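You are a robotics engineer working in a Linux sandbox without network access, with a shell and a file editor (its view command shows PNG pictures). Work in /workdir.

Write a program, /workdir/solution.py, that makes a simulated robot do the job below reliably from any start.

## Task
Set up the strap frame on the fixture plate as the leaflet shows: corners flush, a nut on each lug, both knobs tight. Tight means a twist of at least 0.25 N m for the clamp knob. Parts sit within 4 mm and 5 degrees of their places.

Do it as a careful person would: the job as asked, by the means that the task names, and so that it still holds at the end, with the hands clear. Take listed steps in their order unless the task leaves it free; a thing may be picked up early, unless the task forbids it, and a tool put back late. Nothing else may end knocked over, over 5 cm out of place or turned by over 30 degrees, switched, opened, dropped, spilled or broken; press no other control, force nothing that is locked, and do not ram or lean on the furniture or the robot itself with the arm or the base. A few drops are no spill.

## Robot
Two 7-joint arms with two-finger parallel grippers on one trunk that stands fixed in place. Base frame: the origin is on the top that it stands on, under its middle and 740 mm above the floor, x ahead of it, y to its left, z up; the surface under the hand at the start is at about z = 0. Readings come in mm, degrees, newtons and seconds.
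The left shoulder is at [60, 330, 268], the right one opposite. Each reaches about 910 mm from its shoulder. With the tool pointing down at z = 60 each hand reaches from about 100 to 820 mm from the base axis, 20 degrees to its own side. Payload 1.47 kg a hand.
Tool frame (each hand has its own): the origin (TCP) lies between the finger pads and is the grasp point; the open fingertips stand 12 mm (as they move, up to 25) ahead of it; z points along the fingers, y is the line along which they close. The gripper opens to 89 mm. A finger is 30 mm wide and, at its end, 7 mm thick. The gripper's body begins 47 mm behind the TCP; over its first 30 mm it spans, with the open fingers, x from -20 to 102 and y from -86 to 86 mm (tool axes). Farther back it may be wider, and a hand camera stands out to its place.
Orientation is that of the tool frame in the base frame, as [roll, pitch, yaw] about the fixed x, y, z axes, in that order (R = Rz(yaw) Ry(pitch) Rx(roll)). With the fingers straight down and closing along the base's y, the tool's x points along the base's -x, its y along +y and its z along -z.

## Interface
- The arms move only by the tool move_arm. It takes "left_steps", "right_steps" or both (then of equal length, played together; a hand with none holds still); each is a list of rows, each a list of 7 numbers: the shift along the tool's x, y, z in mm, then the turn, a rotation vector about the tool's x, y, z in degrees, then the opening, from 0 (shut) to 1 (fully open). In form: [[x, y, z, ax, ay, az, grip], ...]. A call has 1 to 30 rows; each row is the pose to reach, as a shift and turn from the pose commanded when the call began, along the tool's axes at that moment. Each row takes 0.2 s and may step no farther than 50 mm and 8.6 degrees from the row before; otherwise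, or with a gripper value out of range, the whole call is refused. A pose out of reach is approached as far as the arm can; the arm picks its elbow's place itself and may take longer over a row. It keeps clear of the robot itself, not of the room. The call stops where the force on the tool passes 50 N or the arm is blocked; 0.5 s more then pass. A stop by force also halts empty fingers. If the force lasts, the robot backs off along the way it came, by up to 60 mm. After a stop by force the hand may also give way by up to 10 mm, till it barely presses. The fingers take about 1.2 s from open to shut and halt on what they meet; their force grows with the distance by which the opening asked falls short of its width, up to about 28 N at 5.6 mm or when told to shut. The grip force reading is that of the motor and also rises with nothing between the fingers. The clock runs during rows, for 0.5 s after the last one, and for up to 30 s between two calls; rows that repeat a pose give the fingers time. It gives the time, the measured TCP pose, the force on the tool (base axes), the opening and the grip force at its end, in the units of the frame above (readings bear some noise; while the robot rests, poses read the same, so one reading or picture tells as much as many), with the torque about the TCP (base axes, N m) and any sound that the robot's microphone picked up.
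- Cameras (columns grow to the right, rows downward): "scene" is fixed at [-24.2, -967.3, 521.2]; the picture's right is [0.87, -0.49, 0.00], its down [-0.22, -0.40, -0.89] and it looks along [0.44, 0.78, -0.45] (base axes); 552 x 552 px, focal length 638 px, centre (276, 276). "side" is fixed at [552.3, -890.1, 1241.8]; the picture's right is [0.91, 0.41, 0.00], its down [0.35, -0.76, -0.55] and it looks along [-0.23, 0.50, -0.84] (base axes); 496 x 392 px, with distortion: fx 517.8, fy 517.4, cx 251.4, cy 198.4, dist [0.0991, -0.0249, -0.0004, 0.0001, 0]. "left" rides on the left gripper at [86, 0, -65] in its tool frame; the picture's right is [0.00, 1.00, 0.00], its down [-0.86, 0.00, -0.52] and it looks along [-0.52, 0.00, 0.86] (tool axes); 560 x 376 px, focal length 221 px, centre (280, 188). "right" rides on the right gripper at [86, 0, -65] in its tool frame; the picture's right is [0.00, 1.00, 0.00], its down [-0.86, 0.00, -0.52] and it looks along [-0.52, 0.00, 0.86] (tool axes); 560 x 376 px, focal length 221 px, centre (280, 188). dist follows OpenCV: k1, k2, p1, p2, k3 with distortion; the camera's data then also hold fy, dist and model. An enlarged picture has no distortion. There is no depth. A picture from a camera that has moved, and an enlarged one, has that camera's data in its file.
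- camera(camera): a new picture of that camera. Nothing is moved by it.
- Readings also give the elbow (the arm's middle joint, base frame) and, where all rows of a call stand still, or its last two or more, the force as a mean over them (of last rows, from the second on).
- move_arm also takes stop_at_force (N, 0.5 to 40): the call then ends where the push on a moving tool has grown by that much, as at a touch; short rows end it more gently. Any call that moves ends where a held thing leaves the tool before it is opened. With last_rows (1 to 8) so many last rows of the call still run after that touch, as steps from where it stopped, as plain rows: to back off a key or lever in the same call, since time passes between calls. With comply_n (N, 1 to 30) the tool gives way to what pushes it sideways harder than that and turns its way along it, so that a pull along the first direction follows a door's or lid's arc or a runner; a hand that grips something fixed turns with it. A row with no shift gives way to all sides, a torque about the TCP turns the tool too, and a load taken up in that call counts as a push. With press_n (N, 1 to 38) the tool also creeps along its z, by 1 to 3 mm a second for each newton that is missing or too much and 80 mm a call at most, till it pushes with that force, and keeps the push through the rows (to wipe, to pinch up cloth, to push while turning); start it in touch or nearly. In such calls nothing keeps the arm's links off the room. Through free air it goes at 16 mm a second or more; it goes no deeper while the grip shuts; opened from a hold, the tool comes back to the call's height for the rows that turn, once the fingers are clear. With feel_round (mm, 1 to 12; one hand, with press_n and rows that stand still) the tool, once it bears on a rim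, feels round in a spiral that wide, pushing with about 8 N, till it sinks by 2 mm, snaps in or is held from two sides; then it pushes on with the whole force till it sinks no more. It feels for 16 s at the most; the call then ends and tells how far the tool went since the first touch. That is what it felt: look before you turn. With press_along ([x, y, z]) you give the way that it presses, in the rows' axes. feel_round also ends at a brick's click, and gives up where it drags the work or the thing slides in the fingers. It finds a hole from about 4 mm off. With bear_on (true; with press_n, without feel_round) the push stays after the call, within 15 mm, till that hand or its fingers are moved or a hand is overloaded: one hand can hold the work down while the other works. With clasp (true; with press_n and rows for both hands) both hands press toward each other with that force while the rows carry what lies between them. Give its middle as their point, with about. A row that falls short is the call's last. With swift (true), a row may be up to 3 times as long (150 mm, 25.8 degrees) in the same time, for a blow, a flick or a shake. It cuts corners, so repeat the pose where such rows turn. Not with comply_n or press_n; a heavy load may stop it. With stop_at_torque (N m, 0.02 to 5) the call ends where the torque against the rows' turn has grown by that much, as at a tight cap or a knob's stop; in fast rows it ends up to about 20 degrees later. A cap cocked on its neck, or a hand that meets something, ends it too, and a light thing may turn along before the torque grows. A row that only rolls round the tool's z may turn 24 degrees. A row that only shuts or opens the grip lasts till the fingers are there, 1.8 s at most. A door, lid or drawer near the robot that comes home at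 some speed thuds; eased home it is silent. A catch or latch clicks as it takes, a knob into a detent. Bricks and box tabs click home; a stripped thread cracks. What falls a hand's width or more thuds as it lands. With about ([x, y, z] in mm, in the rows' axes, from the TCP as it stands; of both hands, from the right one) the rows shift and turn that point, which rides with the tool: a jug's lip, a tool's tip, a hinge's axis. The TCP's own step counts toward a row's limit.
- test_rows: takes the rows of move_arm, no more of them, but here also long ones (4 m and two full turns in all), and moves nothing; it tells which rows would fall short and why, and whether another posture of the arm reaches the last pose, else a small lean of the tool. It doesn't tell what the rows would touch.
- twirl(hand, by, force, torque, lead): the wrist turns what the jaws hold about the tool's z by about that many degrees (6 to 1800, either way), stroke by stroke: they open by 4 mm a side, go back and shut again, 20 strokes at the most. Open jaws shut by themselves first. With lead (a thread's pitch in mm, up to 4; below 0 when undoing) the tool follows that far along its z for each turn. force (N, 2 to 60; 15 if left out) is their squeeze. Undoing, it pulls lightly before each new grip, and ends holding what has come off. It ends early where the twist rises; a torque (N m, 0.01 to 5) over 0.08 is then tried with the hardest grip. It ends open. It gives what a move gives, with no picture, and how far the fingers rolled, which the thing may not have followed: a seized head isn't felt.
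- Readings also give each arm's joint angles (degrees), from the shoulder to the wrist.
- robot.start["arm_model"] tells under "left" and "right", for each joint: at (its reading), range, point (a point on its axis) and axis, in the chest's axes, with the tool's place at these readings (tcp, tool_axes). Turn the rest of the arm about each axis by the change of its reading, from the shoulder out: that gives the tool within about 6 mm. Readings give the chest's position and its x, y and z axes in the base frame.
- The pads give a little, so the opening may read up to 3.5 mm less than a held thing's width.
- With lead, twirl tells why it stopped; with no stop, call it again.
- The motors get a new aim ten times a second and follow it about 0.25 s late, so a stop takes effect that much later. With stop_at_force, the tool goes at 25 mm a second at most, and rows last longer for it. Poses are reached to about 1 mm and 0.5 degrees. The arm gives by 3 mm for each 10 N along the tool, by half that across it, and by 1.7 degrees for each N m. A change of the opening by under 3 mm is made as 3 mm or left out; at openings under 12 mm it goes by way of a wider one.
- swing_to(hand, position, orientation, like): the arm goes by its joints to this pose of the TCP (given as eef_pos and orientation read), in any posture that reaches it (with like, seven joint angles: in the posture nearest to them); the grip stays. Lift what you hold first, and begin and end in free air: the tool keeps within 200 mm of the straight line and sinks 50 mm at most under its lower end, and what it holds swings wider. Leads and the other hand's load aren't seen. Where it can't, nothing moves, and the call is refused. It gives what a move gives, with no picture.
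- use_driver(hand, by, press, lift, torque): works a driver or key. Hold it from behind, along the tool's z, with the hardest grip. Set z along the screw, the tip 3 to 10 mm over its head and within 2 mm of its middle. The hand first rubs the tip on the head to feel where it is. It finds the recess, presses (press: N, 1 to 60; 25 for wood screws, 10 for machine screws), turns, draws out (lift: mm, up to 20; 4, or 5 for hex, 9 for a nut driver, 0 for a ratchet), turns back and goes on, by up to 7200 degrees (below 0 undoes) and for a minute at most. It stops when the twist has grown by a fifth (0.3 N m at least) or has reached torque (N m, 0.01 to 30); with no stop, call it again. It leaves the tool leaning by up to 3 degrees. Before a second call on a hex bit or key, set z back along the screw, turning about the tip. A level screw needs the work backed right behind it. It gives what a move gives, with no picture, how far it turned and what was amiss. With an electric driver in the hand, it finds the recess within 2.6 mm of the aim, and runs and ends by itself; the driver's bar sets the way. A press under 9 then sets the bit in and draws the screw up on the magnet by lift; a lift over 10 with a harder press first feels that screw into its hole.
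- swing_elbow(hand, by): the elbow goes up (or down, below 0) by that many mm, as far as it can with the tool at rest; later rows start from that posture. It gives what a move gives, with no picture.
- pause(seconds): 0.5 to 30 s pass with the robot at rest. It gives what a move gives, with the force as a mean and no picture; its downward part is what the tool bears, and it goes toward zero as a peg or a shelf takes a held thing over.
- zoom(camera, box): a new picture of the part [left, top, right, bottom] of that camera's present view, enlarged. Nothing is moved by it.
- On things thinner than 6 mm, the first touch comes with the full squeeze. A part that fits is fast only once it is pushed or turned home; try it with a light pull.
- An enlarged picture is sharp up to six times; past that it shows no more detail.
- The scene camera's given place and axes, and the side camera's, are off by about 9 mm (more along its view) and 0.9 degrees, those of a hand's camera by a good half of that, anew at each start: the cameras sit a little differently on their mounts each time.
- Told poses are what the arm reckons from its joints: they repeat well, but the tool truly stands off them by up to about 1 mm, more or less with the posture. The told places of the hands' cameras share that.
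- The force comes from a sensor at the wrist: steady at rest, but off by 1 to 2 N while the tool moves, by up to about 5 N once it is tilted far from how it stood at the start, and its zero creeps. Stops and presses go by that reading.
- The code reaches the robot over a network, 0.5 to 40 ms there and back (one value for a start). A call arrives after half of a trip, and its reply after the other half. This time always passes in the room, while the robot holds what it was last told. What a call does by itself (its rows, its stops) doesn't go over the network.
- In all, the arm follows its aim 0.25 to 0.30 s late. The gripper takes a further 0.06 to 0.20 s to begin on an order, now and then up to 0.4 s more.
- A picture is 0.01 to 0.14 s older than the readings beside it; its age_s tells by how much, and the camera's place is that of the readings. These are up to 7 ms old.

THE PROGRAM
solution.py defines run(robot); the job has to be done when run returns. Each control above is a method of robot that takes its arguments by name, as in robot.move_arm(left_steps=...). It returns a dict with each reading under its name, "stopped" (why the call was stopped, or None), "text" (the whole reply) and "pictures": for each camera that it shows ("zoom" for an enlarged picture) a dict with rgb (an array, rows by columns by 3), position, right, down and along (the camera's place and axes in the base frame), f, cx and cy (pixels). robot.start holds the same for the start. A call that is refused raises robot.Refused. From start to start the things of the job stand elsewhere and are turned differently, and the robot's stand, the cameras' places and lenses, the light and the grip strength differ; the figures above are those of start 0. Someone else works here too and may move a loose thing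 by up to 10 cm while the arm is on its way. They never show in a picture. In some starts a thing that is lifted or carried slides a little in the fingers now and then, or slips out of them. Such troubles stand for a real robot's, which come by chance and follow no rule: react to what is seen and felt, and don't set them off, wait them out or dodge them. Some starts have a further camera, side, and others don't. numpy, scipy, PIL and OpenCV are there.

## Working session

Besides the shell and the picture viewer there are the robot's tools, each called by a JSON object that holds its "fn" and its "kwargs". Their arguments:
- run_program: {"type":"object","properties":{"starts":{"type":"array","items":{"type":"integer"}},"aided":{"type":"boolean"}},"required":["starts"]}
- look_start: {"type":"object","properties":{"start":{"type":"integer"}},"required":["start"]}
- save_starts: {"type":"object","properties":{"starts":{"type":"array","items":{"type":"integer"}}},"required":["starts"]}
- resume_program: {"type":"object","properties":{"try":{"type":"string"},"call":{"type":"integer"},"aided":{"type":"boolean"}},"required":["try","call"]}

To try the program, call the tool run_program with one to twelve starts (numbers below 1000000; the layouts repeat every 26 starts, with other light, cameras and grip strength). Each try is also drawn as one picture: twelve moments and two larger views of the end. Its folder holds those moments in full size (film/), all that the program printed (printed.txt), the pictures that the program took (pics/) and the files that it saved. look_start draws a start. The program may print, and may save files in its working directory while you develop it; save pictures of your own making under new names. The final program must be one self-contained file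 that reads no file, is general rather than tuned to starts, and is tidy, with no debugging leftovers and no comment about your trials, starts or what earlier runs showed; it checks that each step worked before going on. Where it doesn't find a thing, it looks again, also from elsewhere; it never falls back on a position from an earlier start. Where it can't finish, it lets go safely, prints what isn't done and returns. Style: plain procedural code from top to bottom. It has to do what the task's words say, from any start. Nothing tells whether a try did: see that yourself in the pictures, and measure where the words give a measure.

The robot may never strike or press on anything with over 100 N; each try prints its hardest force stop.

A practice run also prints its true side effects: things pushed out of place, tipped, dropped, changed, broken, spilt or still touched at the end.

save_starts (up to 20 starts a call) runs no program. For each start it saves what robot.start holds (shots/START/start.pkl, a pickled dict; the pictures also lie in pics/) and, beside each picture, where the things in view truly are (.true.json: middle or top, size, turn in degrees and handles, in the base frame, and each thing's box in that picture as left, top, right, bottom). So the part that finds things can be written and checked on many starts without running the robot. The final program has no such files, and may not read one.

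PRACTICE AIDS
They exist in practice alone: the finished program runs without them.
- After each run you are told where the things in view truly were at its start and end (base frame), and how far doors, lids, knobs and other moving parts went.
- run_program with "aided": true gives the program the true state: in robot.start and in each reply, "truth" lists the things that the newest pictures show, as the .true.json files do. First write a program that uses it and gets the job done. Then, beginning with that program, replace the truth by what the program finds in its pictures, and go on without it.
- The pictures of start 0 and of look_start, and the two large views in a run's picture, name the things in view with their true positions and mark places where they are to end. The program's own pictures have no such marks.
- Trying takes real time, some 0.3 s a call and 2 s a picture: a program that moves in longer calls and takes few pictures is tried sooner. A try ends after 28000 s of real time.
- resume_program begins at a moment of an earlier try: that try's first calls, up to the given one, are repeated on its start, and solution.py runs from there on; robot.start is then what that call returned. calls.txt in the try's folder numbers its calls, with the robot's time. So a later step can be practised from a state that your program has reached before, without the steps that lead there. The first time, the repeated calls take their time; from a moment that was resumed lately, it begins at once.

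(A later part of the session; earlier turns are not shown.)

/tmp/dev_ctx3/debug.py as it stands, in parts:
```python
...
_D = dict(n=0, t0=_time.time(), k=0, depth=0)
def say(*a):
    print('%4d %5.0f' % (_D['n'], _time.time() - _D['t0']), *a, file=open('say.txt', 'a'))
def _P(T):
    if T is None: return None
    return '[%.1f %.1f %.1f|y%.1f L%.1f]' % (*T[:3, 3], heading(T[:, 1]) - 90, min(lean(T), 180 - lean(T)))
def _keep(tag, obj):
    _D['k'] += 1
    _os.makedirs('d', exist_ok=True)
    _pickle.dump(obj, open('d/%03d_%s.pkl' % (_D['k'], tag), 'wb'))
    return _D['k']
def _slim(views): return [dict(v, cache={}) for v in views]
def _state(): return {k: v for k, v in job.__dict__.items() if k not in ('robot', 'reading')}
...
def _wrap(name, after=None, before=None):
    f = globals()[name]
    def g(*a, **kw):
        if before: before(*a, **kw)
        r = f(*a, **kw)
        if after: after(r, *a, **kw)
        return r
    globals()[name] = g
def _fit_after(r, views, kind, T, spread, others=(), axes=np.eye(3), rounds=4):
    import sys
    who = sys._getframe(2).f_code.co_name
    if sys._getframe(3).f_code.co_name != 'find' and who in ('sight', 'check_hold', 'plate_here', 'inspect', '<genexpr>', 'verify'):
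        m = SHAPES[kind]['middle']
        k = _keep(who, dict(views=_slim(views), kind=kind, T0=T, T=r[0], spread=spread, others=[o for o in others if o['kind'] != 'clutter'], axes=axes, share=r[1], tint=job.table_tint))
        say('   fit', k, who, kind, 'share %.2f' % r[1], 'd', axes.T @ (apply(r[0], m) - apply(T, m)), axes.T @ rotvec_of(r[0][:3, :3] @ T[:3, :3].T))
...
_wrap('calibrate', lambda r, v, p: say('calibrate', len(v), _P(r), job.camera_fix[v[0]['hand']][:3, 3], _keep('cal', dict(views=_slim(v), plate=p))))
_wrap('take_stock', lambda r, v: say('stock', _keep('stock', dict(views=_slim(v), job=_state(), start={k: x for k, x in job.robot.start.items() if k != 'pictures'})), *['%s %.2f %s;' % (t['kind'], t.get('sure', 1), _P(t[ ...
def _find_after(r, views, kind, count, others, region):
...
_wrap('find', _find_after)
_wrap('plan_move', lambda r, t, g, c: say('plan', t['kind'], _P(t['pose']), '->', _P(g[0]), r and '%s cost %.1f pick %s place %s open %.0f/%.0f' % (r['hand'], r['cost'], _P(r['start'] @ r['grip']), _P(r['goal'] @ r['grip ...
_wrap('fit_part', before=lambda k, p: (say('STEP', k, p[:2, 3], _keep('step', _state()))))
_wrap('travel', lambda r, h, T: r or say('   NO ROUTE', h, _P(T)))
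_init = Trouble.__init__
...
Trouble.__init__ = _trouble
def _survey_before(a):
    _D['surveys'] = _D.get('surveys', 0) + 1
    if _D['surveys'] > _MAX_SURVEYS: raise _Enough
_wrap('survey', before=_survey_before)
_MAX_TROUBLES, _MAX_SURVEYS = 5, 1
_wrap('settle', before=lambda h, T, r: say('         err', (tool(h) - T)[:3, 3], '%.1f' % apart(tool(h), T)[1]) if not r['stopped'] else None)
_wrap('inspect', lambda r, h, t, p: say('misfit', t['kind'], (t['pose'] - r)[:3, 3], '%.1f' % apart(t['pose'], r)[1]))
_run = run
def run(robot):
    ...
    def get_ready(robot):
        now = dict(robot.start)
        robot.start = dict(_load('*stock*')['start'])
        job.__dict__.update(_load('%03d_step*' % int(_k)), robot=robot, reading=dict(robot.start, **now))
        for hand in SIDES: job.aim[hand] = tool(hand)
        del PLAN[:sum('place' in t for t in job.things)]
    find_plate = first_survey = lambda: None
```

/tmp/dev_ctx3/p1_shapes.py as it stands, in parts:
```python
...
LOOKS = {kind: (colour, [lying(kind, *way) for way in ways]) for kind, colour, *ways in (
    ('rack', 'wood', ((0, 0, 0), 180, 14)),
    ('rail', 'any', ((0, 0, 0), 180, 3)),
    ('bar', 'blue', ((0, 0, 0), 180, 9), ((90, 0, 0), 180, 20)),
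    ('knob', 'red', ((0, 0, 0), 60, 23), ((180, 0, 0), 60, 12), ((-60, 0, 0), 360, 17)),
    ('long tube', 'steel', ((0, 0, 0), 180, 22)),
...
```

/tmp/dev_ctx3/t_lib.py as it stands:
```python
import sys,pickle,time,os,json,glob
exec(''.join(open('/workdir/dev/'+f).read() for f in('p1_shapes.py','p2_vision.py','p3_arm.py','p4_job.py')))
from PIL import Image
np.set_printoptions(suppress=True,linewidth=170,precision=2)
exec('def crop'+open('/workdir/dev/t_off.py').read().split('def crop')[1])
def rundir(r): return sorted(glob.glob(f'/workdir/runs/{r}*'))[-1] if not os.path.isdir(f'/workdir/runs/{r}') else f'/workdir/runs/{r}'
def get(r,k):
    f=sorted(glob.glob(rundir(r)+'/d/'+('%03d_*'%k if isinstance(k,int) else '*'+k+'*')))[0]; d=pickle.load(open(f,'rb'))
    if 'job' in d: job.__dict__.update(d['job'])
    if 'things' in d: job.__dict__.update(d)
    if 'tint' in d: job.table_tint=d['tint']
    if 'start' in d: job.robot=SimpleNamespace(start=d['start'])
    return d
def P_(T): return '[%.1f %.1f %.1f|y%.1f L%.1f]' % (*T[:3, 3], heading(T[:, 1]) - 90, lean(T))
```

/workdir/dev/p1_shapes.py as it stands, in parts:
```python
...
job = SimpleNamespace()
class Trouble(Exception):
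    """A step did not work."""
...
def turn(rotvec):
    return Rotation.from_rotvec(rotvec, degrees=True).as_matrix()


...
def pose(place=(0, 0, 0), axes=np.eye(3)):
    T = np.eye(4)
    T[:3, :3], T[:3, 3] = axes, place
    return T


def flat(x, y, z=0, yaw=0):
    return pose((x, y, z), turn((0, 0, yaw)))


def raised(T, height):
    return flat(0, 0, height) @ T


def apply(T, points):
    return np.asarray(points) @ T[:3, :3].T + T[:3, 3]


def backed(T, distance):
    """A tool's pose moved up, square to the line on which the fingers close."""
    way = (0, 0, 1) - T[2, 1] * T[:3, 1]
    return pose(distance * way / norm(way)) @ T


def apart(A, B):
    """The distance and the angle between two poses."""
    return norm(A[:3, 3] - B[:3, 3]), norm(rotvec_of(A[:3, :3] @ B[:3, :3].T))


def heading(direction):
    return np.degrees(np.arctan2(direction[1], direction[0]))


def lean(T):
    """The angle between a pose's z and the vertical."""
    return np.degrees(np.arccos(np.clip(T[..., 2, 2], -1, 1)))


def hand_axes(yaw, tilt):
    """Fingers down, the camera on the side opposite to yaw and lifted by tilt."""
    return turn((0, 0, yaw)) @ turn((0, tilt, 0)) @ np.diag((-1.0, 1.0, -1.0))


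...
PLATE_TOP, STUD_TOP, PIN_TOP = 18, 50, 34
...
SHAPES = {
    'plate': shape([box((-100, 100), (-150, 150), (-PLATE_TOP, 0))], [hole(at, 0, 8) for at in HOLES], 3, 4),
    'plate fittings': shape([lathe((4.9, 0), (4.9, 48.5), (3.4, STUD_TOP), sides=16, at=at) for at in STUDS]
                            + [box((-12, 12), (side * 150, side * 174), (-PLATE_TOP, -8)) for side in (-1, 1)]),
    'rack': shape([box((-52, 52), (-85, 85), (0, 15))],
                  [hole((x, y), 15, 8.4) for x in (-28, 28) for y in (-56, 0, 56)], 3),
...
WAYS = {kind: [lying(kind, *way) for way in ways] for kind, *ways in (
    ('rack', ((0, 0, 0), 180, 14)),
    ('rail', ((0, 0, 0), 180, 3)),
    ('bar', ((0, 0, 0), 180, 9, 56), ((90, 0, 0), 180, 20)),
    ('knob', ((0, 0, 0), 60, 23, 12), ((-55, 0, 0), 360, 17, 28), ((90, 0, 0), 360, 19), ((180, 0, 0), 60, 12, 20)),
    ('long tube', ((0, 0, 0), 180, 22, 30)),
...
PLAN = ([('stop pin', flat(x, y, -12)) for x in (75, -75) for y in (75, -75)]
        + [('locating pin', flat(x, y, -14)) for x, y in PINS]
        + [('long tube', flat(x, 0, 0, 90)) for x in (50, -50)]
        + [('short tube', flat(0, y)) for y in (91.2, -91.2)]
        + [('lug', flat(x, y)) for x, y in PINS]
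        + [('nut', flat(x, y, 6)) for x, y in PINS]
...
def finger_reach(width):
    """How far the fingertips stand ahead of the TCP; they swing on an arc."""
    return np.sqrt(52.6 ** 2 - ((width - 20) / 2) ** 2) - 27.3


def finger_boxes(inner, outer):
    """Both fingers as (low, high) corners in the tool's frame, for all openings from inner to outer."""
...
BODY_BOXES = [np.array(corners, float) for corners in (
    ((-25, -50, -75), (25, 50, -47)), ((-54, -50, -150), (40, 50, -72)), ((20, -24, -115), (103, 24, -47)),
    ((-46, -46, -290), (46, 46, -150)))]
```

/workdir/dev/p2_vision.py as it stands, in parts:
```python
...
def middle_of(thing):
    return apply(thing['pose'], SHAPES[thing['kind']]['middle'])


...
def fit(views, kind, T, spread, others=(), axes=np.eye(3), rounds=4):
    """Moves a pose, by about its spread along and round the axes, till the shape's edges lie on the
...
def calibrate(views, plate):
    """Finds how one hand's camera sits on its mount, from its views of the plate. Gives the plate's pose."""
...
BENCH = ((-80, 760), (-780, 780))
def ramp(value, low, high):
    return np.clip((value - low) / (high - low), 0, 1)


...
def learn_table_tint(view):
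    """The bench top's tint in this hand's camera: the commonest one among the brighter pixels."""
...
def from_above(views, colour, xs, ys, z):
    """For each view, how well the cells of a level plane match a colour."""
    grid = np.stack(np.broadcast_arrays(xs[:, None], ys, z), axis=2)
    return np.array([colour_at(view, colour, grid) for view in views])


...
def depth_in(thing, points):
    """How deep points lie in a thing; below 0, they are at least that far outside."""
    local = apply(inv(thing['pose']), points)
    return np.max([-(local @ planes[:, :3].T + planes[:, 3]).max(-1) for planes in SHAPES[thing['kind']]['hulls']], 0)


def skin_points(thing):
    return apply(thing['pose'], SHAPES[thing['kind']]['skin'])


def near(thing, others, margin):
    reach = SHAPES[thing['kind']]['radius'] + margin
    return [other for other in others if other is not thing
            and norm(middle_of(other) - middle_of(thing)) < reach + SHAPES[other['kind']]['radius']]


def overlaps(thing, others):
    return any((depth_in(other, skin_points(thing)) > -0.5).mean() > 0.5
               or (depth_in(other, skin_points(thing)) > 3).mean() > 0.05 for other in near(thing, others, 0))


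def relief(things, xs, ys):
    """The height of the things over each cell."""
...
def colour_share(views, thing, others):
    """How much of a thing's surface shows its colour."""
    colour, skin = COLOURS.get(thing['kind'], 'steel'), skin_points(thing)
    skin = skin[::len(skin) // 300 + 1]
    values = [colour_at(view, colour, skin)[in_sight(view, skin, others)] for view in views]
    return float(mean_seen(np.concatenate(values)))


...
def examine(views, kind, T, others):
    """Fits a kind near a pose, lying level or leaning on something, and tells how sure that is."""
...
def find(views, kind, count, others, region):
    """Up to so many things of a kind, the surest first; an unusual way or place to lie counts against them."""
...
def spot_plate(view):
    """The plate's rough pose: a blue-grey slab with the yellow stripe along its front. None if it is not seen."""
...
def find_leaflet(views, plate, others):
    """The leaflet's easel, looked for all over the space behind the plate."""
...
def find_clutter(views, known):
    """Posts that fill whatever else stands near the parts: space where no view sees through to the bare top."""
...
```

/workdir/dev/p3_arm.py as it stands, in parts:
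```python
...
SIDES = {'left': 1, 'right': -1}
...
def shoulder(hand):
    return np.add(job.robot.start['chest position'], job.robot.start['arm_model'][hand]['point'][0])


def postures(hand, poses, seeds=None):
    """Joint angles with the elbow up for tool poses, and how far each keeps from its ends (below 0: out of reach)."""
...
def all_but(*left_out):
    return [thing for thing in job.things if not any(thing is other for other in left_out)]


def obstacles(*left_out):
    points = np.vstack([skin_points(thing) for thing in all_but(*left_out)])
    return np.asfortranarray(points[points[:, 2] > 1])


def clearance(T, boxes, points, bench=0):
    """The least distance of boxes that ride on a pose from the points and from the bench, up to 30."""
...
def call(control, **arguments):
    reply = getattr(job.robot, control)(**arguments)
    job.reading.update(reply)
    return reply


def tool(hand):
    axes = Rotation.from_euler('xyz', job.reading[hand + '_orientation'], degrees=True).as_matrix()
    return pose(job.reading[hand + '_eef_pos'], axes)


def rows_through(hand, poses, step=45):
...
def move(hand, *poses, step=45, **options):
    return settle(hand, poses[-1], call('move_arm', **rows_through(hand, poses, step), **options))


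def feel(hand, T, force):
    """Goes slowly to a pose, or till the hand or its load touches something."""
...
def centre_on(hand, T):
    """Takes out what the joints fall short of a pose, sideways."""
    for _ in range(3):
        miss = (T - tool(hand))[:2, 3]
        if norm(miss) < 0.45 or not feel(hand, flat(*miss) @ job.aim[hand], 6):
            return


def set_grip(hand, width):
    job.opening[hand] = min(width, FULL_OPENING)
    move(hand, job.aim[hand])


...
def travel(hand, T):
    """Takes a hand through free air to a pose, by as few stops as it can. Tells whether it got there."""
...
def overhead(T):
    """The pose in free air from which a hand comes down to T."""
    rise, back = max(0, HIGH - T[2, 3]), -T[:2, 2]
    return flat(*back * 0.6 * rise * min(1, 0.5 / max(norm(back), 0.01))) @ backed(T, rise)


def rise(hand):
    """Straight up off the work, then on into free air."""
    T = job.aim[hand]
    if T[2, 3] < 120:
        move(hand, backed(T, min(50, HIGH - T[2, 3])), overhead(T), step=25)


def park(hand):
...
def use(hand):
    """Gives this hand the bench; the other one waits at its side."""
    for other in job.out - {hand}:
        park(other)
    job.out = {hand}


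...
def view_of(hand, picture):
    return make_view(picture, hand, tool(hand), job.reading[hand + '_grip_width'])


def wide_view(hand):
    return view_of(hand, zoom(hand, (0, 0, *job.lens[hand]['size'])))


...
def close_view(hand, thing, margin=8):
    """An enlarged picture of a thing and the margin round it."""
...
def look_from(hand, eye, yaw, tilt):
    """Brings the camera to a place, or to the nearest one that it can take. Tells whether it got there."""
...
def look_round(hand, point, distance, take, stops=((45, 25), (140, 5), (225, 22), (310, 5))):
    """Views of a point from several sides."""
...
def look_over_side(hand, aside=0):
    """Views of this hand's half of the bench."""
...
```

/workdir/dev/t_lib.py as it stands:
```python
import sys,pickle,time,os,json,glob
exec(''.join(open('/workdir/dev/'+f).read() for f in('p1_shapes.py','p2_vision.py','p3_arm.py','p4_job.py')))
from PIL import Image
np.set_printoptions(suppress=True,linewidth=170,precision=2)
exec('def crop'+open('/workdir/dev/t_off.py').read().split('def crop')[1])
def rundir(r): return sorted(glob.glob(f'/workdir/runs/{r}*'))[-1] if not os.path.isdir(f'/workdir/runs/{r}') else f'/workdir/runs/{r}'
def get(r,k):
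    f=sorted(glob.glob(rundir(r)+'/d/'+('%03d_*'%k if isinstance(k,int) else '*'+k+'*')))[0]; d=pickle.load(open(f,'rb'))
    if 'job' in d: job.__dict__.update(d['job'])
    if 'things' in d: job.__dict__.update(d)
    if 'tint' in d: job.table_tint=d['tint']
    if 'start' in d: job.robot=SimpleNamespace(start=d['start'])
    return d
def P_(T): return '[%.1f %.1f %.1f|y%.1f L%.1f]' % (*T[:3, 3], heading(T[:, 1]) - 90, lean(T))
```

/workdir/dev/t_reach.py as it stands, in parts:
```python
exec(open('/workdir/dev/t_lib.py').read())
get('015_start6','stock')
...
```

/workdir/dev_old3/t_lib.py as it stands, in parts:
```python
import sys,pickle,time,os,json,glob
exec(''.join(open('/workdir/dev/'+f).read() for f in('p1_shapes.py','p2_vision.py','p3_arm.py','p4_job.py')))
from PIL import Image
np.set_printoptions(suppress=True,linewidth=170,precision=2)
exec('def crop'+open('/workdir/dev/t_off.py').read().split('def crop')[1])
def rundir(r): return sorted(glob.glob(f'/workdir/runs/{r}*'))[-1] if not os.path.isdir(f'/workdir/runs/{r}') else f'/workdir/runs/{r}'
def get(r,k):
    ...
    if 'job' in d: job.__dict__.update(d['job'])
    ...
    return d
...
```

```bash
cd /workdir/dev && cat > p4_job.py <<'E'


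# ---------------------------------------------------------------- taking stock

def loose(kind=None):
    return [thing for thing in job.things
            if thing['kind'] in HOLDS and 'step' not in thing and kind in (None, thing['kind'])]


def missing(kind):
    return sum(step[0] == kind for step in PLAN) - sum(thing['kind'] == kind for thing in job.things)


def plate_pose():
    return job.things[0]['pose']


def on_plate(thing, margin=15):
    return (np.abs(apply(inv(plate_pose()), middle_of(thing))[:2]) < (100 + margin, 150 + margin)).all()


def get_ready(robot):
    job.__dict__.update(robot=robot, reading=dict(robot.start), held=None, out=set(SIDES), refused=[], bare=None,
                        camera_fix={hand: np.eye(4) for hand in SIDES}, opening=dict.fromkeys(SIDES, 0), surveys=0,
                        shaken=False, table_tint={}, plate={}, lens={}, things=[dict(kind='stand', pose=flat(0, 0))])
    job.aim = {hand: tool(hand) for hand in SIDES}
    for hand in SIDES:
        view = view_of(hand, robot.start['pictures'][hand])
        job.lens[hand] = dict(f=view['f'], centre=view['centre'], size=view['size'],
                              mount=inv(tool(hand)) @ view['told'])
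        job.things.append(dict(kind='column', pose=flat(*shoulder(hand)[:2])))
    for hand in SIDES:
        move(hand, raised(job.aim[hand], max(1, 330 - job.aim[hand][2, 3])))


def find_plate():
    for hand, eye, yaw in (('left', (330, 20, 480), 0), ('right', (330, -150, 480), -20),
                           ('left', (400, 250, 480), 180), ('right', (400, -250, 480), 180)):
        use(hand)
        if look_from(hand, eye, yaw, 25):
            view = wide_view(hand)
            learn_table_tint(view)
            plate = spot_plate(view)
            if plate is not None:
                job.things[:0] = [dict(kind=kind, pose=plate) for kind in ('plate', 'plate fittings')]
                return
    raise Trouble('the fixture plate is not to be seen')


def first_survey():
    """Calibrates both cameras on the plate and finds what stands on the bench."""
    views = []
    for hand in sorted(SIDES, key=lambda hand: hand not in job.out):
        plate = plate_pose()
        far = look_over_side(hand)
        if not far:
            raise Trouble(f'the {hand} camera cannot be brought over the bench')
        learn_table_tint(far[0])
        if not views:
            job.things += find_leaflet(far, plate, job.things)
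        job.plate[hand] = calibrate(look_round(hand, plate[:3, 3], 215, wide_view) + far, plate)
        job.things[0]['pose'] = job.things[1]['pose'] = np.mean(list(job.plate.values()), axis=0)
        views += far
    job.things = [thing for thing in job.things if thing['kind'] != 'leaflet']
    job.things += find_leaflet(views, plate_pose(), job.things)
    for kind in ('rack', 'rail'):
        job.things += find(views, kind, 1, job.things, BENCH)
    take_stock(views)


def take_stock(views):
    """Finds all parts that are not fitted yet."""
    job.things = [thing for thing in all_but(*loose()) if thing['kind'] != 'clutter']
    for kind in WAYS:
        if kind in HOLDS and missing(kind):
            job.things += find(views, kind, missing(kind), job.things, BENCH)
    job.things += find_clutter(views, job.things)
    xs, ys = (np.arange(low, high, 5.0) for low, high in BENCH)
    job.bare = np.nan_to_num(from_above(views, 'table', xs, ys, 0)).max(0) > 0.5


def survey():
    """Looks over the whole bench again, from other places than before."""
    job.surveys += 1
    hands = sorted(SIDES, key=lambda hand: hand not in job.out)
    take_stock([view for hand in hands for view in look_over_side(hand, (0, 35, -35)[job.surveys % 3])])


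def nearest_hand(point):
    return min(SIDES, key=lambda hand: abs(norm((point - shoulder(hand))[:2]) - 380) - 80 * (hand in job.out))


def look_for(thing, reach):
    """Looks round a thing's last place, and drops it from the list if it is not within reach of there."""
    point = np.array((*middle_of(thing)[:2], 10))
    job.things = all_but(thing)
    views = look_round(nearest_hand(point), point, 200 + 0.6 * reach, panorama)
    if views:
        region = np.add.outer(point[:2], np.array((-1, 1)) * (reach + SHAPES[thing['kind']]['radius']))
        found = find(views, thing['kind'], 1, job.things, region)
        best = max(found + [examine(views, thing['kind'], thing['pose'], job.things)], key=lambda one: one['sure'])
        if best['sure'] > 0.4 and not overlaps(best, job.things):
            job.things.append(dict(thing, **best, checked=reach < 100))


def doubtful(thing):
    return not thing.get('checked') and (thing['sure'] < 0.5 or lean(thing['pose']) > 1 or on_plate(thing))


def choose(kind):
    """The loose part of a kind to take next. A doubtful one gets a closer look, a missing one a new survey."""
    for surveys_left in (3, 2, 1, 0):
        for _ in range(6):
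            if not loose(kind) or missing(kind) and surveys_left == 3:
                break
            thing = max(loose(kind), key=lambda thing: on_plate(thing) + min(thing['sure'], 0.6) + thing['sure'] / 100
                        - lean(thing['pose']) / 500 - 0.2 * thing.get('failures', 0))
            if not doubtful(thing):
                return thing
            look_for(thing, 40)
        if surveys_left:
            survey()
    raise Trouble(f'no {kind} is to be found')


# ---------------------------------------------------------------- planning a grip

def spaced(axis, offsets, height):
    return [(0, 0, height) + side * offset * axis for offset in offsets for side in (1, -1)[:1 + (offset > 0)]]


# For each kind, the ways to hold it, the best first: the line on which the fingers close, its width there,
# how far the tips may reach past the point that they take, and such points.
X, Y, Z = np.eye(3)
HOLDS = {
    'stop pin': [(Y, 25, (11, 7, 4), spaced(Z, (0, 7), 28)), (Z, 42, (9, 4), [21 * Z])],
    'locating pin': [(Y, 8, (10, 6, 2.5), spaced(Z, (0, 6), 32)), (Y, 15.7, (6, 3), [8 * Z]),
                     (turn((0, 9.7, 0)) @ Z, 48.5, (4, 2), [24 * Z - 2 * X])],
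    'long tube': [(Y, 25, (7, 2, -4, -7.5), spaced(X, (0, 22, 44, 66, 85), 12.5))],
    'short tube': [(Y, 25, (7, 2, -4, -7.5), spaced(X, (0, 13, 26), 12.5)), (X, 72, (9, 2), [12.5 * Z]),
                   (Z, 25, (7, 2), spaced(X, (0, 26), 12.5))],
    'lug': [(X, 58, (4.5, 3, 1.5), spaced(Y, (0, 12), 3)), (Y, 40, (4.5, 3, 1.5), spaced(X, (0, 18), 3)),
            (Z, 6, (6, 3), spaced(X, (21,), 3) + spaced(Y, (13,), 3))],
    'nut': [(Y, 17, (4.2, 2.8, 1.5), [4.5 * Z]), (X, 19.6, (4.2, 2), [4.5 * Z]), (Z, 9, (7, 3), [4.5 * Z])],
    'bar': [(Y, 22, (4.2, 1.5, -1), spaced(X, (0, 18, 36, 50), 5)), (Z, 10, (8, 3), spaced(X, (0, 25, 50), 5))],
    'washer': [(Y, 28, (4.5, 2.3, 1.2), [2.3 * Z]), (Z, 4.6, (6, 3), [2.3 * Z + 9 * X])],
    'knob': [(Y, 39, (9, 4), [20 * Z]), (Y, 18.8, (6, 3), [6 * Z]), (Z, 27.5, (8, 4), [14 * Z])],
}
RELEASES = np.array([hand_axes(0, tilt) @ turn((roll, 0, 0)) for roll in (0, 35, -35) for tilt in range(-42, 63)])


def twins(kind, T):
    """The poses in which a kind is the same to the fingers as in T."""
    if WAYS[kind][0].period > 1 and kind != 'knob':
        return [T @ flat(0, 0, 0, yaw) for yaw in range(0, 360, WAYS[kind][0].period)]
    first = heading(T[2, :2]) if lean(T) % 180 > 5 else 0
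    return [T @ flat(0, 0, 0, first + yaw) for yaw in range(0, 360, 15)]


def downward(options, grip, weight):
    """Of a thing's (cost, pose) options, those at which the hand comes from above, with the cost of its lean."""
    tools = np.array([T for _, T in options]).reshape(-1, 4, 4) @ grip
    return [(cost + weight * (lean(-at) + 60 * abs(at[2, 1])), T) for (cost, T), at in zip(options, tools)
            if at[2, 2] < -0.4 and abs(at[2, 1]) < 0.6]


def aims(thing):
    """The ways in which a hand can meet a thing as it lies, the best first."""
    starts, found = [(0, T) for T in twins(thing['kind'], thing['pose'])], []
    for rank, (line, width, depths, points) in enumerate(HOLDS[thing['kind']]):
        for axes in [turn(side * 90 * np.cross(Y, line)) for side in (1, -1)[:1 + (line[2] > 0)]]:
            for point in points:
                for tilt in range(-180, 180, 6):
                    grip = pose(point, axes @ hand_axes(0, tilt)) @ flat(0, 0, -finger_reach(width))
                    picks = downward(starts, grip, 1 / 15)
                    if picks:
                        found.append(SimpleNamespace(cost=1.5 * rank + norm(point - points[0]) / 18, grip=grip,
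                                                     width=width, depths=depths, picks=picks))
    return sorted(found, key=lambda aim: aim.cost + min(cost for cost, _ in aim.picks))


def grips(kind, aim, shifts):
    """Tool poses in a kind's own frame, with the thing deeper or shallower and more or less off the pads' middle."""
    fingers, own = finger_boxes(aim.width + 2.6, aim.width + 14), SHAPES[kind]['skin']
    for cost, shift, depth in sorted((0.5 * k + (shift / 8) ** 2, shift, depth)
                                     for shift in shifts for k, depth in enumerate(aim.depths)):
        grip = aim.grip @ flat(shift, 0, depth)
        if clearance(grip, fingers, own, -np.inf) > 0 and clearance(grip, BODY_BOXES, own, -np.inf) > 4:
            yield cost, grip


def room_at(at, width, points):
    """The cost of coming down to a pose and how far the fingers can open there. None if there is no room."""
    for cost, gap in ((0, 7), (0.6, 3.5)):
        fingers = finger_boxes(width, width + 2 * gap)
        for height in (1.6, 12, 30, 50, None):
            P = backed(at, height) if height else overhead(at)
            finger_room = clearance(P, fingers, points)
            body_room = clearance(P, BODY_BOXES, points) if finger_room >= 1.5 else 0
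            if body_room < 6:
                break
            cost += 0.5 / finger_room + 2 * (1 / body_room - 1 / 30)
        else:
            return cost, width + 2 * gap
    return None


def roomiest(options, grip, width, points, hovers=(0,)):
    """The best option at which the hand has room, if need be with the thing hovering over it. Or None."""
    best = None
    for cost, T in sorted(options, key=lambda option: option[0]):
        if best and cost > best.cost - 0.7:
            break
        for hover in hovers:
            room = room_at(raised(T, hover) @ grip, width, points)
            if room:
                if not best or cost + room[0] + hover / 8 < best.cost:
                    best = SimpleNamespace(cost=cost + room[0] + hover / 8, pose=T, hover=hover, opening=room[1])
                break
    return best


def reachable(hand, options, grip):
    """The options that the arm can come down to, with the arm's strain added to their cost."""
    options = [(cost, T) for cost, T in options
               if not any(who == hand and np.less(apart(T @ grip, P), (25, 14)).all() for who, P in job.refused)]
    if not options:
        return []
    poses = np.array([T @ grip for _, T in options])
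    above, room_above = postures(hand, [overhead(P) for P in poses])
    below, room = postures(hand, poses, above)
    room, reach = np.minimum(room, room_above), norm(poses[:, :2, 3] - shoulder(hand)[:2], axis=1)
    strain = ramp(room, 25, 5) + ramp(reach, 450, 750) + np.abs(above[:, 6]) / 900 + np.abs(below[:, [2, 4]]).sum(1) / 120
    return [(cost + extra, T) for (cost, T), extra, spare in zip(options, strain, room) if spare > 3]


def plan_move(thing, goals_for, centred=False):
    """The best hand and grip to take a thing and set it at one of the goals. None if there is none."""
    points, best = obstacles(thing), None
    for aim in aims(thing):
        if best and aim.cost + min(cost for cost, _ in aim.picks) > best.cost - 1.5:
            break
        goals = {hand: downward(goals_for(hand, aim.grip), aim.grip, 1 / 30) for hand in SIDES}
        if not any(goals.values()) or centred and not (aim.cost == 0 and lean(-aim.grip) < 1):
            continue
        variants = list(grips(thing['kind'], aim, (0,) if centred else (0, 5, -5, 9, -9, 12, -12)))
        if not any(room_at(T @ grip, aim.width, points) for _, grip in variants for _, T in aim.picks):
            continue
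        for hand in SIDES:
            picks = goals[hand] and reachable(hand, aim.picks, variants[0][1])
            places = picks and reachable(hand, goals[hand], variants[0][1])
            for extra, grip in variants if places else ():
                cost = aim.cost + extra + 0.2 * (hand not in job.out)
                if best and cost + min(cost for cost, _ in picks) > best.cost - 0.8:
                    break
                pick = roomiest(picks, grip, aim.width, points)
                place = pick and roomiest(places, grip, aim.width, points, (0, 2.5))
                if place and (not best or cost + pick.cost + place.cost < best.cost):
                    best = SimpleNamespace(cost=cost + pick.cost + place.cost, hand=hand, grip=grip,
                                           width=aim.width, pick=pick, place=place)
    return best


def free_spots(thing, hand):
    """Bare places on the bench that are handy for an arm, and not far from a thing or from the plate."""
    xs, ys = (np.arange(low, high, 5.0) for low, high in BENCH)
    room = 5 * cv2.distanceTransform(np.uint8(job.bare & (relief(all_but(thing), xs, ys) == 0)), cv2.DIST_L2, 5)
    away, reach, from_plate = (np.hypot(xs[:, None] - x, ys - y)
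                               for x, y, _ in (middle_of(thing), shoulder(hand), plate_pose()[:3, 3]))
    worth = (np.minimum(room, SHAPES[thing['kind']]['radius'] + 60) - 0.04 * (away + from_plate)
             - 0.4 * np.abs(reach - np.clip(reach, 340, 540)) - 0.5 * np.maximum(130 - xs, 0)[:, None])
    worth, spots = np.float32(np.where(room < 35, -np.inf, worth)), []
    while len(spots) < 4 and np.isfinite(worth.max()):
        i, j = np.unravel_index(worth.argmax(), worth.shape)
        spots.append((0.02 * (100 - worth[i, j]), xs[i], ys[j]))
        cv2.circle(worth, (int(j), int(i)), 18, -np.inf, -1)
    return spots


def rests(thing, way):
    """The goals, for a hand and a grip, of setting a thing on the bench so that it falls into a way.
    One that will still have to be stood up is to point at the arm, with room on that side."""
    corners, middle = SHAPES[thing['kind']]['corners'], SHAPES[thing['kind']]['middle']
    spots, points = {hand: free_spots(thing, hand) for hand in SIDES}, obstacles(thing)
    bounds, on_side = [(corners.min(0), corners.max(0))], 45 < lean(way.pose) < 135
    bounds += [((-40, -40, 0), (40, 40, 170))] * int(on_side)

    def goals_for(hand, grip):
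        leans = RELEASES @ grip[:3, :3].T
        off, goals = np.abs(lean(leans) - lean(way.pose)), []
        strain = lean(-RELEASES) + 60 * np.abs(RELEASES[:, 2, 1])
        for k in {np.where(off <= most, strain, 999).argmin() for most in (0.6, way.slack / 2, way.slack)
                  if off.min() <= most}:
            for cost, x, y in spots[hand]:
                for yaw in range(0, 360, 30):
                    axes = turn((0, 0, yaw)) @ leans[k]
                    T = pose((x, y, -(corners @ axes[2]).min()) - axes @ middle * (1, 1, 0), axes)
                    askew = 1 - np.cos(np.radians(heading(axes[:, 2]) - heading(shoulder(hand)[:2] - (x, y))))
                    if clearance(T, bounds, points, -np.inf) > 15:
                        goals.append((cost + 3 * off[k] / way.slack + 1.5 * askew * on_side, T))
        return goals

    return goals_for


def plan_set_down(thing):
    """A way to set a thing on the bench where it is easier to take: upright, or as near to that as can be."""
    plans = (plan_move(thing, rests(thing, way)) for way in WAYS[thing['kind']] if way.slack)
    return next((plan for plan in plans if plan), None)


# ---------------------------------------------------------------- taking and setting down

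def come_over(hand, T):
    """Brings a hand into free air over a pose, and makes sure that it can go down to it."""
    use(hand)
    rise(hand)
    if not (travel(hand, overhead(T))
            and 'short' not in job.robot.test_rows(**rows_through(hand, [backed(T, 50), T]))['text']):
        job.refused.append((hand, T))
        raise Trouble(f'the {hand} arm does not reach there')


def lost(thing, why):
    thing.update(sure=0, failures=thing.get('failures', 0) + 1)
    return Trouble(why)


def sight(hand, thing, start, spread):
    """Corrects a lying thing's pose from a new picture. Gives its twin pose start, corrected likewise."""
    kind, others, view = thing['kind'], all_but(thing), close_view(hand, thing, 6 + 2 * spread)
    sway = min(15, 70 * spread / SHAPES[kind]['radius'])
    T, share = fit([view], kind, thing['pose'], (spread, spread, 0, 0, 0, sway), others)
    if spread > 2:
        moved, better = fit([view], kind, T, (22, 22, 0, 0, 0, 2 * sway), others, rounds=6)
        T, share = (moved, better) if better > share + 0.1 else (T, share)
    if share < 0.3 or colour_share([view], dict(thing, pose=T), others) < 0.15:
        raise lost(thing, f'the {kind} is not where it was')
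    corrected, thing['pose'] = T @ inv(thing['pose']) @ start, T
    spins = len(twins(kind, T)) > 6 and lean(T) % 180 < 5
    return pose(corrected[:3, 3], (start if spins else corrected)[:3, :3])


def take(thing, plan):
    """From overhead, grips a thing as planned."""
    hand, kind, wide = plan.hand, thing['kind'], max(plan.pick.opening, 45)
    set_grip(hand, wide)
    start = sight(hand, thing, plan.pick.pose, 5)
    if apart(start, plan.pick.pose)[0] > 8:
        raise Trouble(f'the {kind} has been moved')
    boxes, points = finger_boxes(wide, wide) + BODY_BOXES, obstacles()
    height = next((up for up in range(25, 95, 5) if clearance(backed(start @ plan.grip, up), boxes, points) > 11), 95)
    move(hand, backed(start @ plan.grip, height))
    at = sight(hand, thing, start, 2) @ plan.grip
    job.opening[hand] = plan.pick.opening
    move(hand, backed(at, height), backed(at, height))
    feel(hand, at, 4)
    if tool(hand)[2, 3] - at[2, 3] > 2.5:
        raise lost(thing, f'the fingers met something on their way down to the {kind}')
    set_grip(hand, 0)
    if not max(plan.width - 4.5, 0.6) < job.reading[hand + '_grip_width'] < plan.width + 3:
        set_grip(hand, plan.pick.opening)
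        raise lost(thing, f'the fingers did not close on the {kind}')
    off_x, _, off_z = apply(inv(tool(hand)), at[:3, 3])
    thing.update(in_hand=flat(off_x, 0, off_z) @ inv(plan.grip), width=plan.width)
    thing['pose'], job.held = tool(hand) @ thing['in_hand'], thing


def pick_up(thing, plan):
    come_over(plan.hand, plan.pick.pose @ plan.grip)
    take(thing, plan)
    rise(plan.hand)


def check_hold(hand):
    """Looks at how the load sits in the fingers. Tells whether it is clearly seen there."""
    thing, at = job.held, tool(hand)
    kind, others, view = thing['kind'], all_but(thing), close_view(hand, thing, 12)
    T, share = fit([view], kind, thing['pose'], (2.5, 1.5, 1, 0.5, 0.5, 0.5), others, at[:3, :3])
    sway = min(12, 400 / SHAPES[kind]['radius'])
    slid, better = fit([view], kind, T, (6, 0.5, 7, 0.3, sway, 0.3), others, at[:3, :3], 5)
    if better > share + 0.12:
        T, share = slid, better
    if share > 0.3:
        thing.update(pose=T, in_hand=inv(at) @ T)
    return share > 0.3


def let_go(hand, opening):
    job.held = None
    set_grip(hand, opening)
    rise(hand)


def set_down(hand, place):
    """Sets the load on the bench."""
    thing = job.held
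    come_over(hand, place.pose @ inv(thing['in_hand']))
    seen = check_hold(hand)
    at = place.pose @ inv(thing['in_hand'])
    if seen:
        move(hand, backed(at, 50), backed(at, 12), step=25)
    feel(hand, backed(at, -4), 3)
    level = seen and lean(place.pose) < 1
    thing.update(pose=pose(np.append(thing['pose'][:2, 3], place.pose[2, 3]), place.pose[:3, :3]),
                 sure=0.6 if level else 0.4, checked=False)
    let_go(hand, place.opening)


def free_hand():
    """Sets down what the hand still holds."""
    thing, (hand,) = job.held, job.out
    rise(hand)
    grip = inv(thing['in_hand'])
    for way in WAYS[thing['kind']]:
        goals = way.slack and reachable(hand, downward(rests(thing, way)(hand, grip), grip, 1 / 30), grip)
        place = goals and roomiest(goals, grip, thing['width'], obstacles(thing), (0, 2.5, 8))
        if place:
            return set_down(hand, place)
    feel(hand, raised(job.aim[hand], -job.aim[hand][2, 3]), 3)
    thing['sure'] = 0
    let_go(hand, thing['width'] + 12)


def set_aside(thing):
    """Moves a thing, or a neighbour that hems it in, to where it is easier to take."""
    neighbours = sorted(near(thing, loose(), 25), key=lambda other: -depth_in(other, skin_points(thing)).max())
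    for mover in [thing] + neighbours:
        plan = plan_set_down(mover)
        if plan:
            pick_up(mover, plan)
            return set_down(plan.hand, plan.place)
    thing.update(failures=thing.get('failures', 0) + 1, sure=0.4, checked=False)
    raise Trouble(f"there is no way to grip the {thing['kind']}")


# ---------------------------------------------------------------- fitting the parts

# How far over its seat a part meets what guides it.
LEAD_IN = {'stop pin': 12, 'locating pin': 14, 'long tube': 30, 'short tube': 25, 'lug': PIN_TOP,
           'nut': PIN_TOP - 6, 'bar': STUD_TOP - 25, 'washer': STUD_TOP - 35, 'knob': STUD_TOP - 40}

# For parts that go down between others: the shifts, lengthwise and outward, at which to try to pass them.
SIDESTEPS = {'long tube': ((0, -2), (0, -4), (0, -6)),
             'short tube': ((0, 0), (1.5, 0), (-1.5, 0), (3, 0), (-3, 0)),
             'lug': ((0, 1.2), (0, 2.4), (0, 0), (2, 1.5), (-2, 1.5))}
MOVABLE = ('long tube', 'short tube', 'lug', 'nut', 'bar')
TIGHT = 0.4


def plate_seen(hand, views):
    """The plate's pose as this hand sees it now; that takes out the arm's own error."""
    T, share = fit(views, 'plate', job.plate[hand], (2, 2, 1.5, 0.3, 0.3, 0.4), job.things[1:], rounds=2)
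    return T if share > 0.4 else job.plate[hand]


def over(hand, T):
    return tool(hand)[2, 3] - T[2, 3]


def lower(hand, T, force):
    """Straight down to the height of a pose. Tells whether the hand got that far."""
    feel(hand, raised(job.aim[hand], T[2, 3] - job.aim[hand][2, 3]), force)
    return over(hand, T) < 4


def seat(hand, place):
    """Lowers the load into its place on the plate."""
    thing, kind = job.held, job.held['kind']
    lead, outward = LEAD_IN[kind], np.sign(place[:3, 1] @ place[:3, 3])
    come_over(hand, raised(job.plate[hand] @ place, lead) @ inv(thing['in_hand']))
    goal = plate_seen(hand, [wide_view(hand)]) @ place
    if not check_hold(hand) or kind == 'knob' and (lean(-thing['in_hand']) > 4 or abs(thing['in_hand'][0, 3]) > 3):
        raise Trouble(f'the {kind} has shifted in the fingers')
    move(hand, raised(goal, lead + 22) @ inv(thing['in_hand']), step=25)
    for along, aside in SIDESTEPS.get(kind, [(0, 0)] * 3):
        check_hold(hand)
        at, beside = (goal @ flat(along, outward * shift) @ inv(thing['in_hand']) for shift in (0, aside))
        feel(hand, raised(beside, lead + 4), 6)
        centre_on(hand, beside)
        if kind == 'knob':
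            lower(hand, at, 6)
            return
        if kind in SIDESTEPS:
            if lower(hand, raised(at, 9 if kind == 'lug' else 2), 7):
                centre_on(hand, at)
                lower(hand, raised(at, -2), 10)
        elif not lower(hand, raised(at, -2), 10):
            move(hand, job.aim[hand], press_n=14, feel_round=4, press_along=(-job.aim[hand][2, :3]).tolist())
        if over(hand, at) < 2.5:
            return
        move(hand, raised(job.aim[hand], lead + 12 - over(hand, at)), step=10)
    raise Trouble(f'the {kind} does not go into its place')


def nearest_twin(thing, goal):
    return min(twins(thing['kind'], goal), key=lambda T: apart(T, thing['pose'])[1])


def nearly_home(thing, goal):
    """Whether a part is on its seat, or a knob on its stud, so that it need not be lifted."""
    shift = (thing['pose'] - goal)[:3, 3]
    if thing['kind'] == 'knob':
        return norm(shift[:2]) < 5 and lean(thing['pose']) < 12
    return norm(shift[:2]) < (12 if 'tube' in thing['kind'] else 4) and shift[2] < 2.5 and lean(thing['pose']) < 3 and (
        'tube' not in thing['kind'] or apart(nearest_twin(thing, goal), thing['pose'])[1] < 8)


def slide_home(thing, plan, place):
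    """Takes a part that is nearly home and brings it there."""
    hand = plan.hand
    come_over(hand, plan.pick.pose @ plan.grip)
    goal = plate_seen(hand, [wide_view(hand)]) @ place
    take(thing, plan)
    if thing['kind'] in MOVABLE:
        home = nearest_twin(thing, goal) @ inv(thing['in_hand'])
        feel(hand, raised(home, over(hand, home) + 1), 8)
        centre_on(hand, home)
        lower(hand, raised(home, -1), 8)


def screw_down(hand, lowest):
    """Runs the knob in the fingers down its stud. Tells whether it has become tight."""
    job.held = None
    for _ in range(5):
        reply = call('twirl', hand=hand, by=1800, force=25, torque=TIGHT, lead=1.5)
        job.aim[hand] = tool(hand)
        if reply['stopped'] or tool(hand)[2, 3] < lowest:
            break
    return 'rose to the torque' in str(reply['stopped'])


def inspect(views, thing, goal, reach):
    """The pose at which views show a part, at or near its place, and the share of its outline that they show."""
    kind, others = thing['kind'], all_but(thing)
    period, sway = WAYS[kind][0].period, min(10, 100 * reach / SHAPES[kind]['radius'])
    spread = (reach, reach, 0, 0, 0, sway) if 'tube' in kind else (0.7, 0.7, 5, 0, 0, sway)
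    T, share = max((fit(views, kind, goal @ flat(0, 0, 0, yaw), spread, others)
                    for yaw in ((0, 20, -20) if period == 60 else (0,))), key=lambda found: found[1])
    return T if kind in MOVABLE else pose(T[:3, 3], goal[:3, :3]), share


def fit_part(step):
    """One go at a step: it fits a part, brings one home that is nearly there, or sets one where it is easier to take."""
    kind, place = PLAN[step]
    thing, goal = choose(kind), plate_pose() @ place
    for other in near(dict(kind=kind, pose=goal), loose(), 5):
        if other is not thing and depth_in(other, skin_points(dict(kind=kind, pose=goal))).max() > -3:
            return set_aside(other)
    there = nearly_home(thing, goal)
    goals = [(0, T) for T in twins(kind, thing['pose'] if there else goal)]
    plan = plan_move(thing, lambda hand, grip: goals, centred=kind == 'knob')
    if not plan:
        if there and kind == 'knob':
            raise lost(thing, 'the knob on its stud is out of reach')
        return set_aside(thing)
    hand = plan.hand
    if there:
        slide_home(thing, plan, place)
    else:
        pick_up(thing, plan)
        job.shaken = True
        seat(hand, raised(inv(plate_pose()) @ plan.place.pose, plan.place.hover))
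        job.shaken = False
    tight = kind != 'knob' or screw_down(hand, (goal @ plan.grip)[2, 3] - 4)
    let_go(hand, plan.place.opening)

    thing['pose'] = goal = plate_seen(hand, [wide_view(hand)]) @ place
    thing['pose'], share = inspect([close_view(hand, thing, 10)], thing, goal, 3)
    if share < 0.35:
        raise lost(thing, f'the {kind} is not to be seen in its place')
    thing['goes'] = thing.get('goes', 0) + 1
    limits = (3, 3.5) if thing['goes'] > 2 else (1.3 if 'tube' in kind else 3, 2)
    if tight and np.less(apart(thing['pose'], goal), limits).all():
        thing.update(step=step, pose=plate_pose() @ place)
    else:
        thing.update(sure=0.6, checked=nearly_home(thing, goal))


def review():
    """Looks at the fitted parts that could have been pushed; one that is out of place counts as loose again."""
    job.shaken, parts = False, [thing for thing in job.things if 'step' in thing and thing['kind'] in MOVABLE]
    hand = nearest_hand(plate_pose()[:3, 3])
    views = look_round(hand, plate_pose()[:3, 3], 240, panorama) if parts else []
    plate = plate_seen(hand, views)
    for thing in parts if views else ():
        goal = plate @ PLAN[thing['step']][1]
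        T, share = inspect(views, thing, goal, 8)
        if share < 0.15 or share > 0.45 and np.greater(apart(T, goal), (2.7, 3.5)).any():
            del thing['step']
            thing.update(pose=T, sure=share * (share > 0.45), checked=nearly_home(dict(thing, pose=T), goal))


def open_steps():
    return [step for step in range(len(PLAN)) if not any(thing.get('step') == step for thing in job.things)]


def complete(last):
    """Works on, in order, till all steps up to this one are done."""
    why = 'a part does not stay in its place'
    for _ in range(20):
        try:
            if job.held:
                free_hand()
            for thing in loose():
                if not thing['sure']:
                    look_for(thing, 170)
            if job.shaken:
                review()
            if min(open_steps(), default=len(PLAN)) > last:
                return
            fit_part(open_steps()[0])
        except (Trouble, job.robot.Refused) as trouble:
            why = trouble
            print(f'Trying again: {why}.')
    raise Trouble(why)


def run(robot):
    try:
        get_ready(robot)
        find_plate()
        first_survey()
        for step, (kind, _) in enumerate(PLAN):
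            job.shaken |= kind in ('bar', 'knob') and kind != PLAN[step - 1][0]
            complete(step)
        review()
    except (Trouble, robot.Refused) as trouble:
        print(f'Stopped: {trouble}.')
    for hand in job.out:
        try:
            if job.held:
                free_hand()
            park(hand)
        except (Trouble, robot.Refused) as trouble:
            print(f'Not cleared away: {trouble}.')
    left = [PLAN[step][0] for step in open_steps()]
    print(f"Not in place: {', '.join(left)}." if left else 'The frame is set up and both knobs are tight.')
E
python - <<'E'
def sub(f,a,b):
    s=open(f).read(); assert a in s,(f,a[:60]); open(f,'w').write(s.replace(a,b))
f='/workdir/dev/debug.py'
sub(f,"'check_hold', 'plate_here', 'inspect', '<genexpr>', 'verify'","'check_hold', 'plate_seen', 'inspect', '<genexpr>'")
sub(f,"t['kind'] in LOOKS and 'place' not in t","t['kind'] in WAYS and 'step' not in t")
s=open(f).read()
i=s.index("_wrap('plan_move'"); j=s.index("_wrap('travel'")
s=s[:i]+'''def _plan_after(r, t, g, centred=False):
    say('plan', t['kind'], _P(t['pose']), '%.0fs' % (_time.time() - _D['tp']), r and '%s cost %.1f w%.0f pick %s -> %s tool %s open %.0f/%.0f hover %.1f' % (r.hand, r.cost, r.width, _P(r.pick.pose @ r.grip), _P(r.place.pose), _P(r.place.pose @ r.grip), r.pick.opening, r.place.opening, r.place.hover), '' if r else _keep('noplan', _state()))
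_wrap('plan_move', _plan_after, lambda *a, **k: _D.update(tp=_time.time()))
_wrap('fit_part', before=lambda k: (say('STEP', k, PLAN[k][0], PLAN[k][1][:2, 3], _keep('step', _state()))))
'''+s[j:]
i=s.index("_wrap('inspect'"); j=s.index("_run = run")
s=s[:i]+'''_wrap('inspect', lambda r, v, t, g, reach: say('misfit' if reach < 5 else '   review', t['kind'], '%.2f' % r[1], (r[0] - g)[:3, 3], '%.1f' % apart(r[0], g)[1]))
'''+s[j:]
s=s.replace("def _survey_before(a):","def _survey_before():").replace("_MAX_TROUBLES, _MAX_SURVEYS = 5, 1","_MAX_TROUBLES, _MAX_SURVEYS = 14, 2")
s=s.replace("        del PLAN[:sum('place' in t for t in job.things)]\n","""        for t in job.things:
            if 'place' in t: t['step'] = min((k for k in range(len(PLAN)) if PLAN[k][0] == t['kind']), key=lambda k: norm((PLAN[k][1] - t['place'])[:2, 3]))
        job.shaken, job.surveys = False, 0
""")
s=s.replace("k = _keep(who, dict(views=_slim(views),","k = _keep(who, dict(views=_slim(views[:1] if len(views) < 2 else [dict(views[0], rgb=None)]),")
open(f,'w').write(s)
f='/workdir/dev/t_lib.py'
sub(f,"    if 'tint' in d","""    for t in getattr(job,'things',[]):
        if 'place' in t: t['step'] = min((k for k in range(len(PLAN)) if PLAN[k][0] == t['kind']), key=lambda k: norm((PLAN[k][1] - t['place'])[:2, 3]))
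    if 'tint' in d""")
open(f,'a').write('''def show(r):
    return r and '%s cost %.1f w%.0f pick %s -> %s tool %s open %.0f/%.0f hover %.1f grip %s' % (r.hand, r.cost, r.width, Q_(r.pick.pose @ r.grip), P_(r.place.pose), Q_(r.place.pose @ r.grip), r.pick.opening, r.place.opening, r.place.hover, apply(r.grip,(0,0,finger_reach(r.width))).round(1))
def Q_(T): return '[%.0f %.0f %.0f|y%.0f L%.0f%s]' % (*T[:3, 3], heading(T[:, 1]) - 90, lean(-T), 'u' if T[2,0]>0 else 'd')
def plan_for(thing,step):
    t=time.time(); goals=[(0,T) for T in twins(thing['kind'],plate_pose()@PLAN[step][1])]
    p=plan_move(thing,lambda h,g:goals,thing['kind']=='knob'); how='fit'; t1=time.time()
    if not p: p=plan_set_down(thing); how='ASIDE'
    print(' ',thing['kind'],P_(thing['pose']),how,'%.0f+%.0fs'%(t1-t,time.time()-t1),show(p),flush=True); return p
''')
E
cat > /tmp/a.py <<'E'
exec(open('/workdir/dev/t_lib.py').read())
for r,k,kind,step in (('015_start0',37,'stop pin',3),('013_start1',61,'locating pin',5)):
    get(r,'stock'); d=get(r,k); job.things+=d['found']; print(r); plan_for(d['found'][0],step)
get('015_start3','stock'); print(3); [plan_for(t,3) for t in loose('stop pin')]
get('015_start6','stock'); print(6); [plan_for(t,6) for t in loose('long tube')]
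E
cd /workdir; export OMP_NUM_THREADS=1; python /tmp/a.py
```

```text
015_start0
  stop pin [107.9 -199.4 12.5|y-246.8 L90.0] ASIDE 2+36s left cost 4.8 w42 pick [103 -179 27|y-157 L12d] -> [160.0 -16.0 12.5|y-90.0 L90.0] tool [160 5 28|y-180 L0d] open 56/56 hover 0.0 grip [-2.8 -8.6 21. ]
013_start1
  locating pin [225.1 -73.2 29.2|y-200.2 L99.7] ASIDE 4+42s left cost 5.5 w16 pick [227 -74 47|y-200 L2d] -> [618.6 335.0 11.4|y-180.0 L100.0] tool [620 335 29|y-180 L2d] open 30/30 hover 0.0 grip [7.7 0.  0.4]
3
  stop pin [494.8 -478.8 -0.0|y-7.0 L0.0] fit 1+0s right cost 1.9 w25 pick [496 -479 42|y-202 L6d] -> [255.7 -194.7 5.9|y-150.0 L0.0] tool [257 -194 48|y-150 L6d] open 39/39 hover 0.0 grip [ 1.1  0.  17.1]
  stop pin [110.4 -186.2 0.0|y-12.4 L0.0] fit 2+0s left cost 2.8 w25 pick [113 -185 42|y-162 L12d] -> [255.7 -194.7 5.9|y-210.0 L0.0] tool [258 -196 48|y-210 L12d] open 39/39 hover 0.0 grip [ 2.3  0.  17.2]
  stop pin [216.1 -195.9 0.0|y12.2 L0.0] fit 0+0s left cost 1.8 w25 pick [211 -196 42|y-183 L0d] -> [255.7 -194.7 5.9|y-255.0 L0.0] tool [254 -190 48|y-255 L0d] open 39/39 hover 0.0 grip [ 5.  0. 17.]
  stop pin [452.4 -270.8 12.5|y-4.4 L90.0] ASIDE 1+31s right cost 3.7 w25 pick [480 -273 27|y-4 L0d] -> [281.0 115.0 12.5|y-180.0 L90.0] tool [253 115 27|y-180 L0d] open 39/39 hover 0.0 grip [11.  0. 28.]
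6
  long tube [96.1 166.3 0.0|y25.7 L0.0] fit 6+0s right cost 5.8 w25 pick [112 174 36|y-154 L36d] -> [381.3 -21.1 18.1|y-90.0 L0.0] tool [381 -4 54|y-90 L36d] open 39/39 hover 0.0 grip [-2.4  0.  15.7]
  long tube [309.6 266.4 0.0|y-262.6 L0.0] fit 0+0s right cost 1.0 w25 pick [310 266 31|y-83 L0d] -> [381.3 -21.1 18.1|y-90.0 L0.0] tool [381 -21 49|y-90 L0d] open 39/39 hover 0.0 grip [0.  0.  5.5]
```

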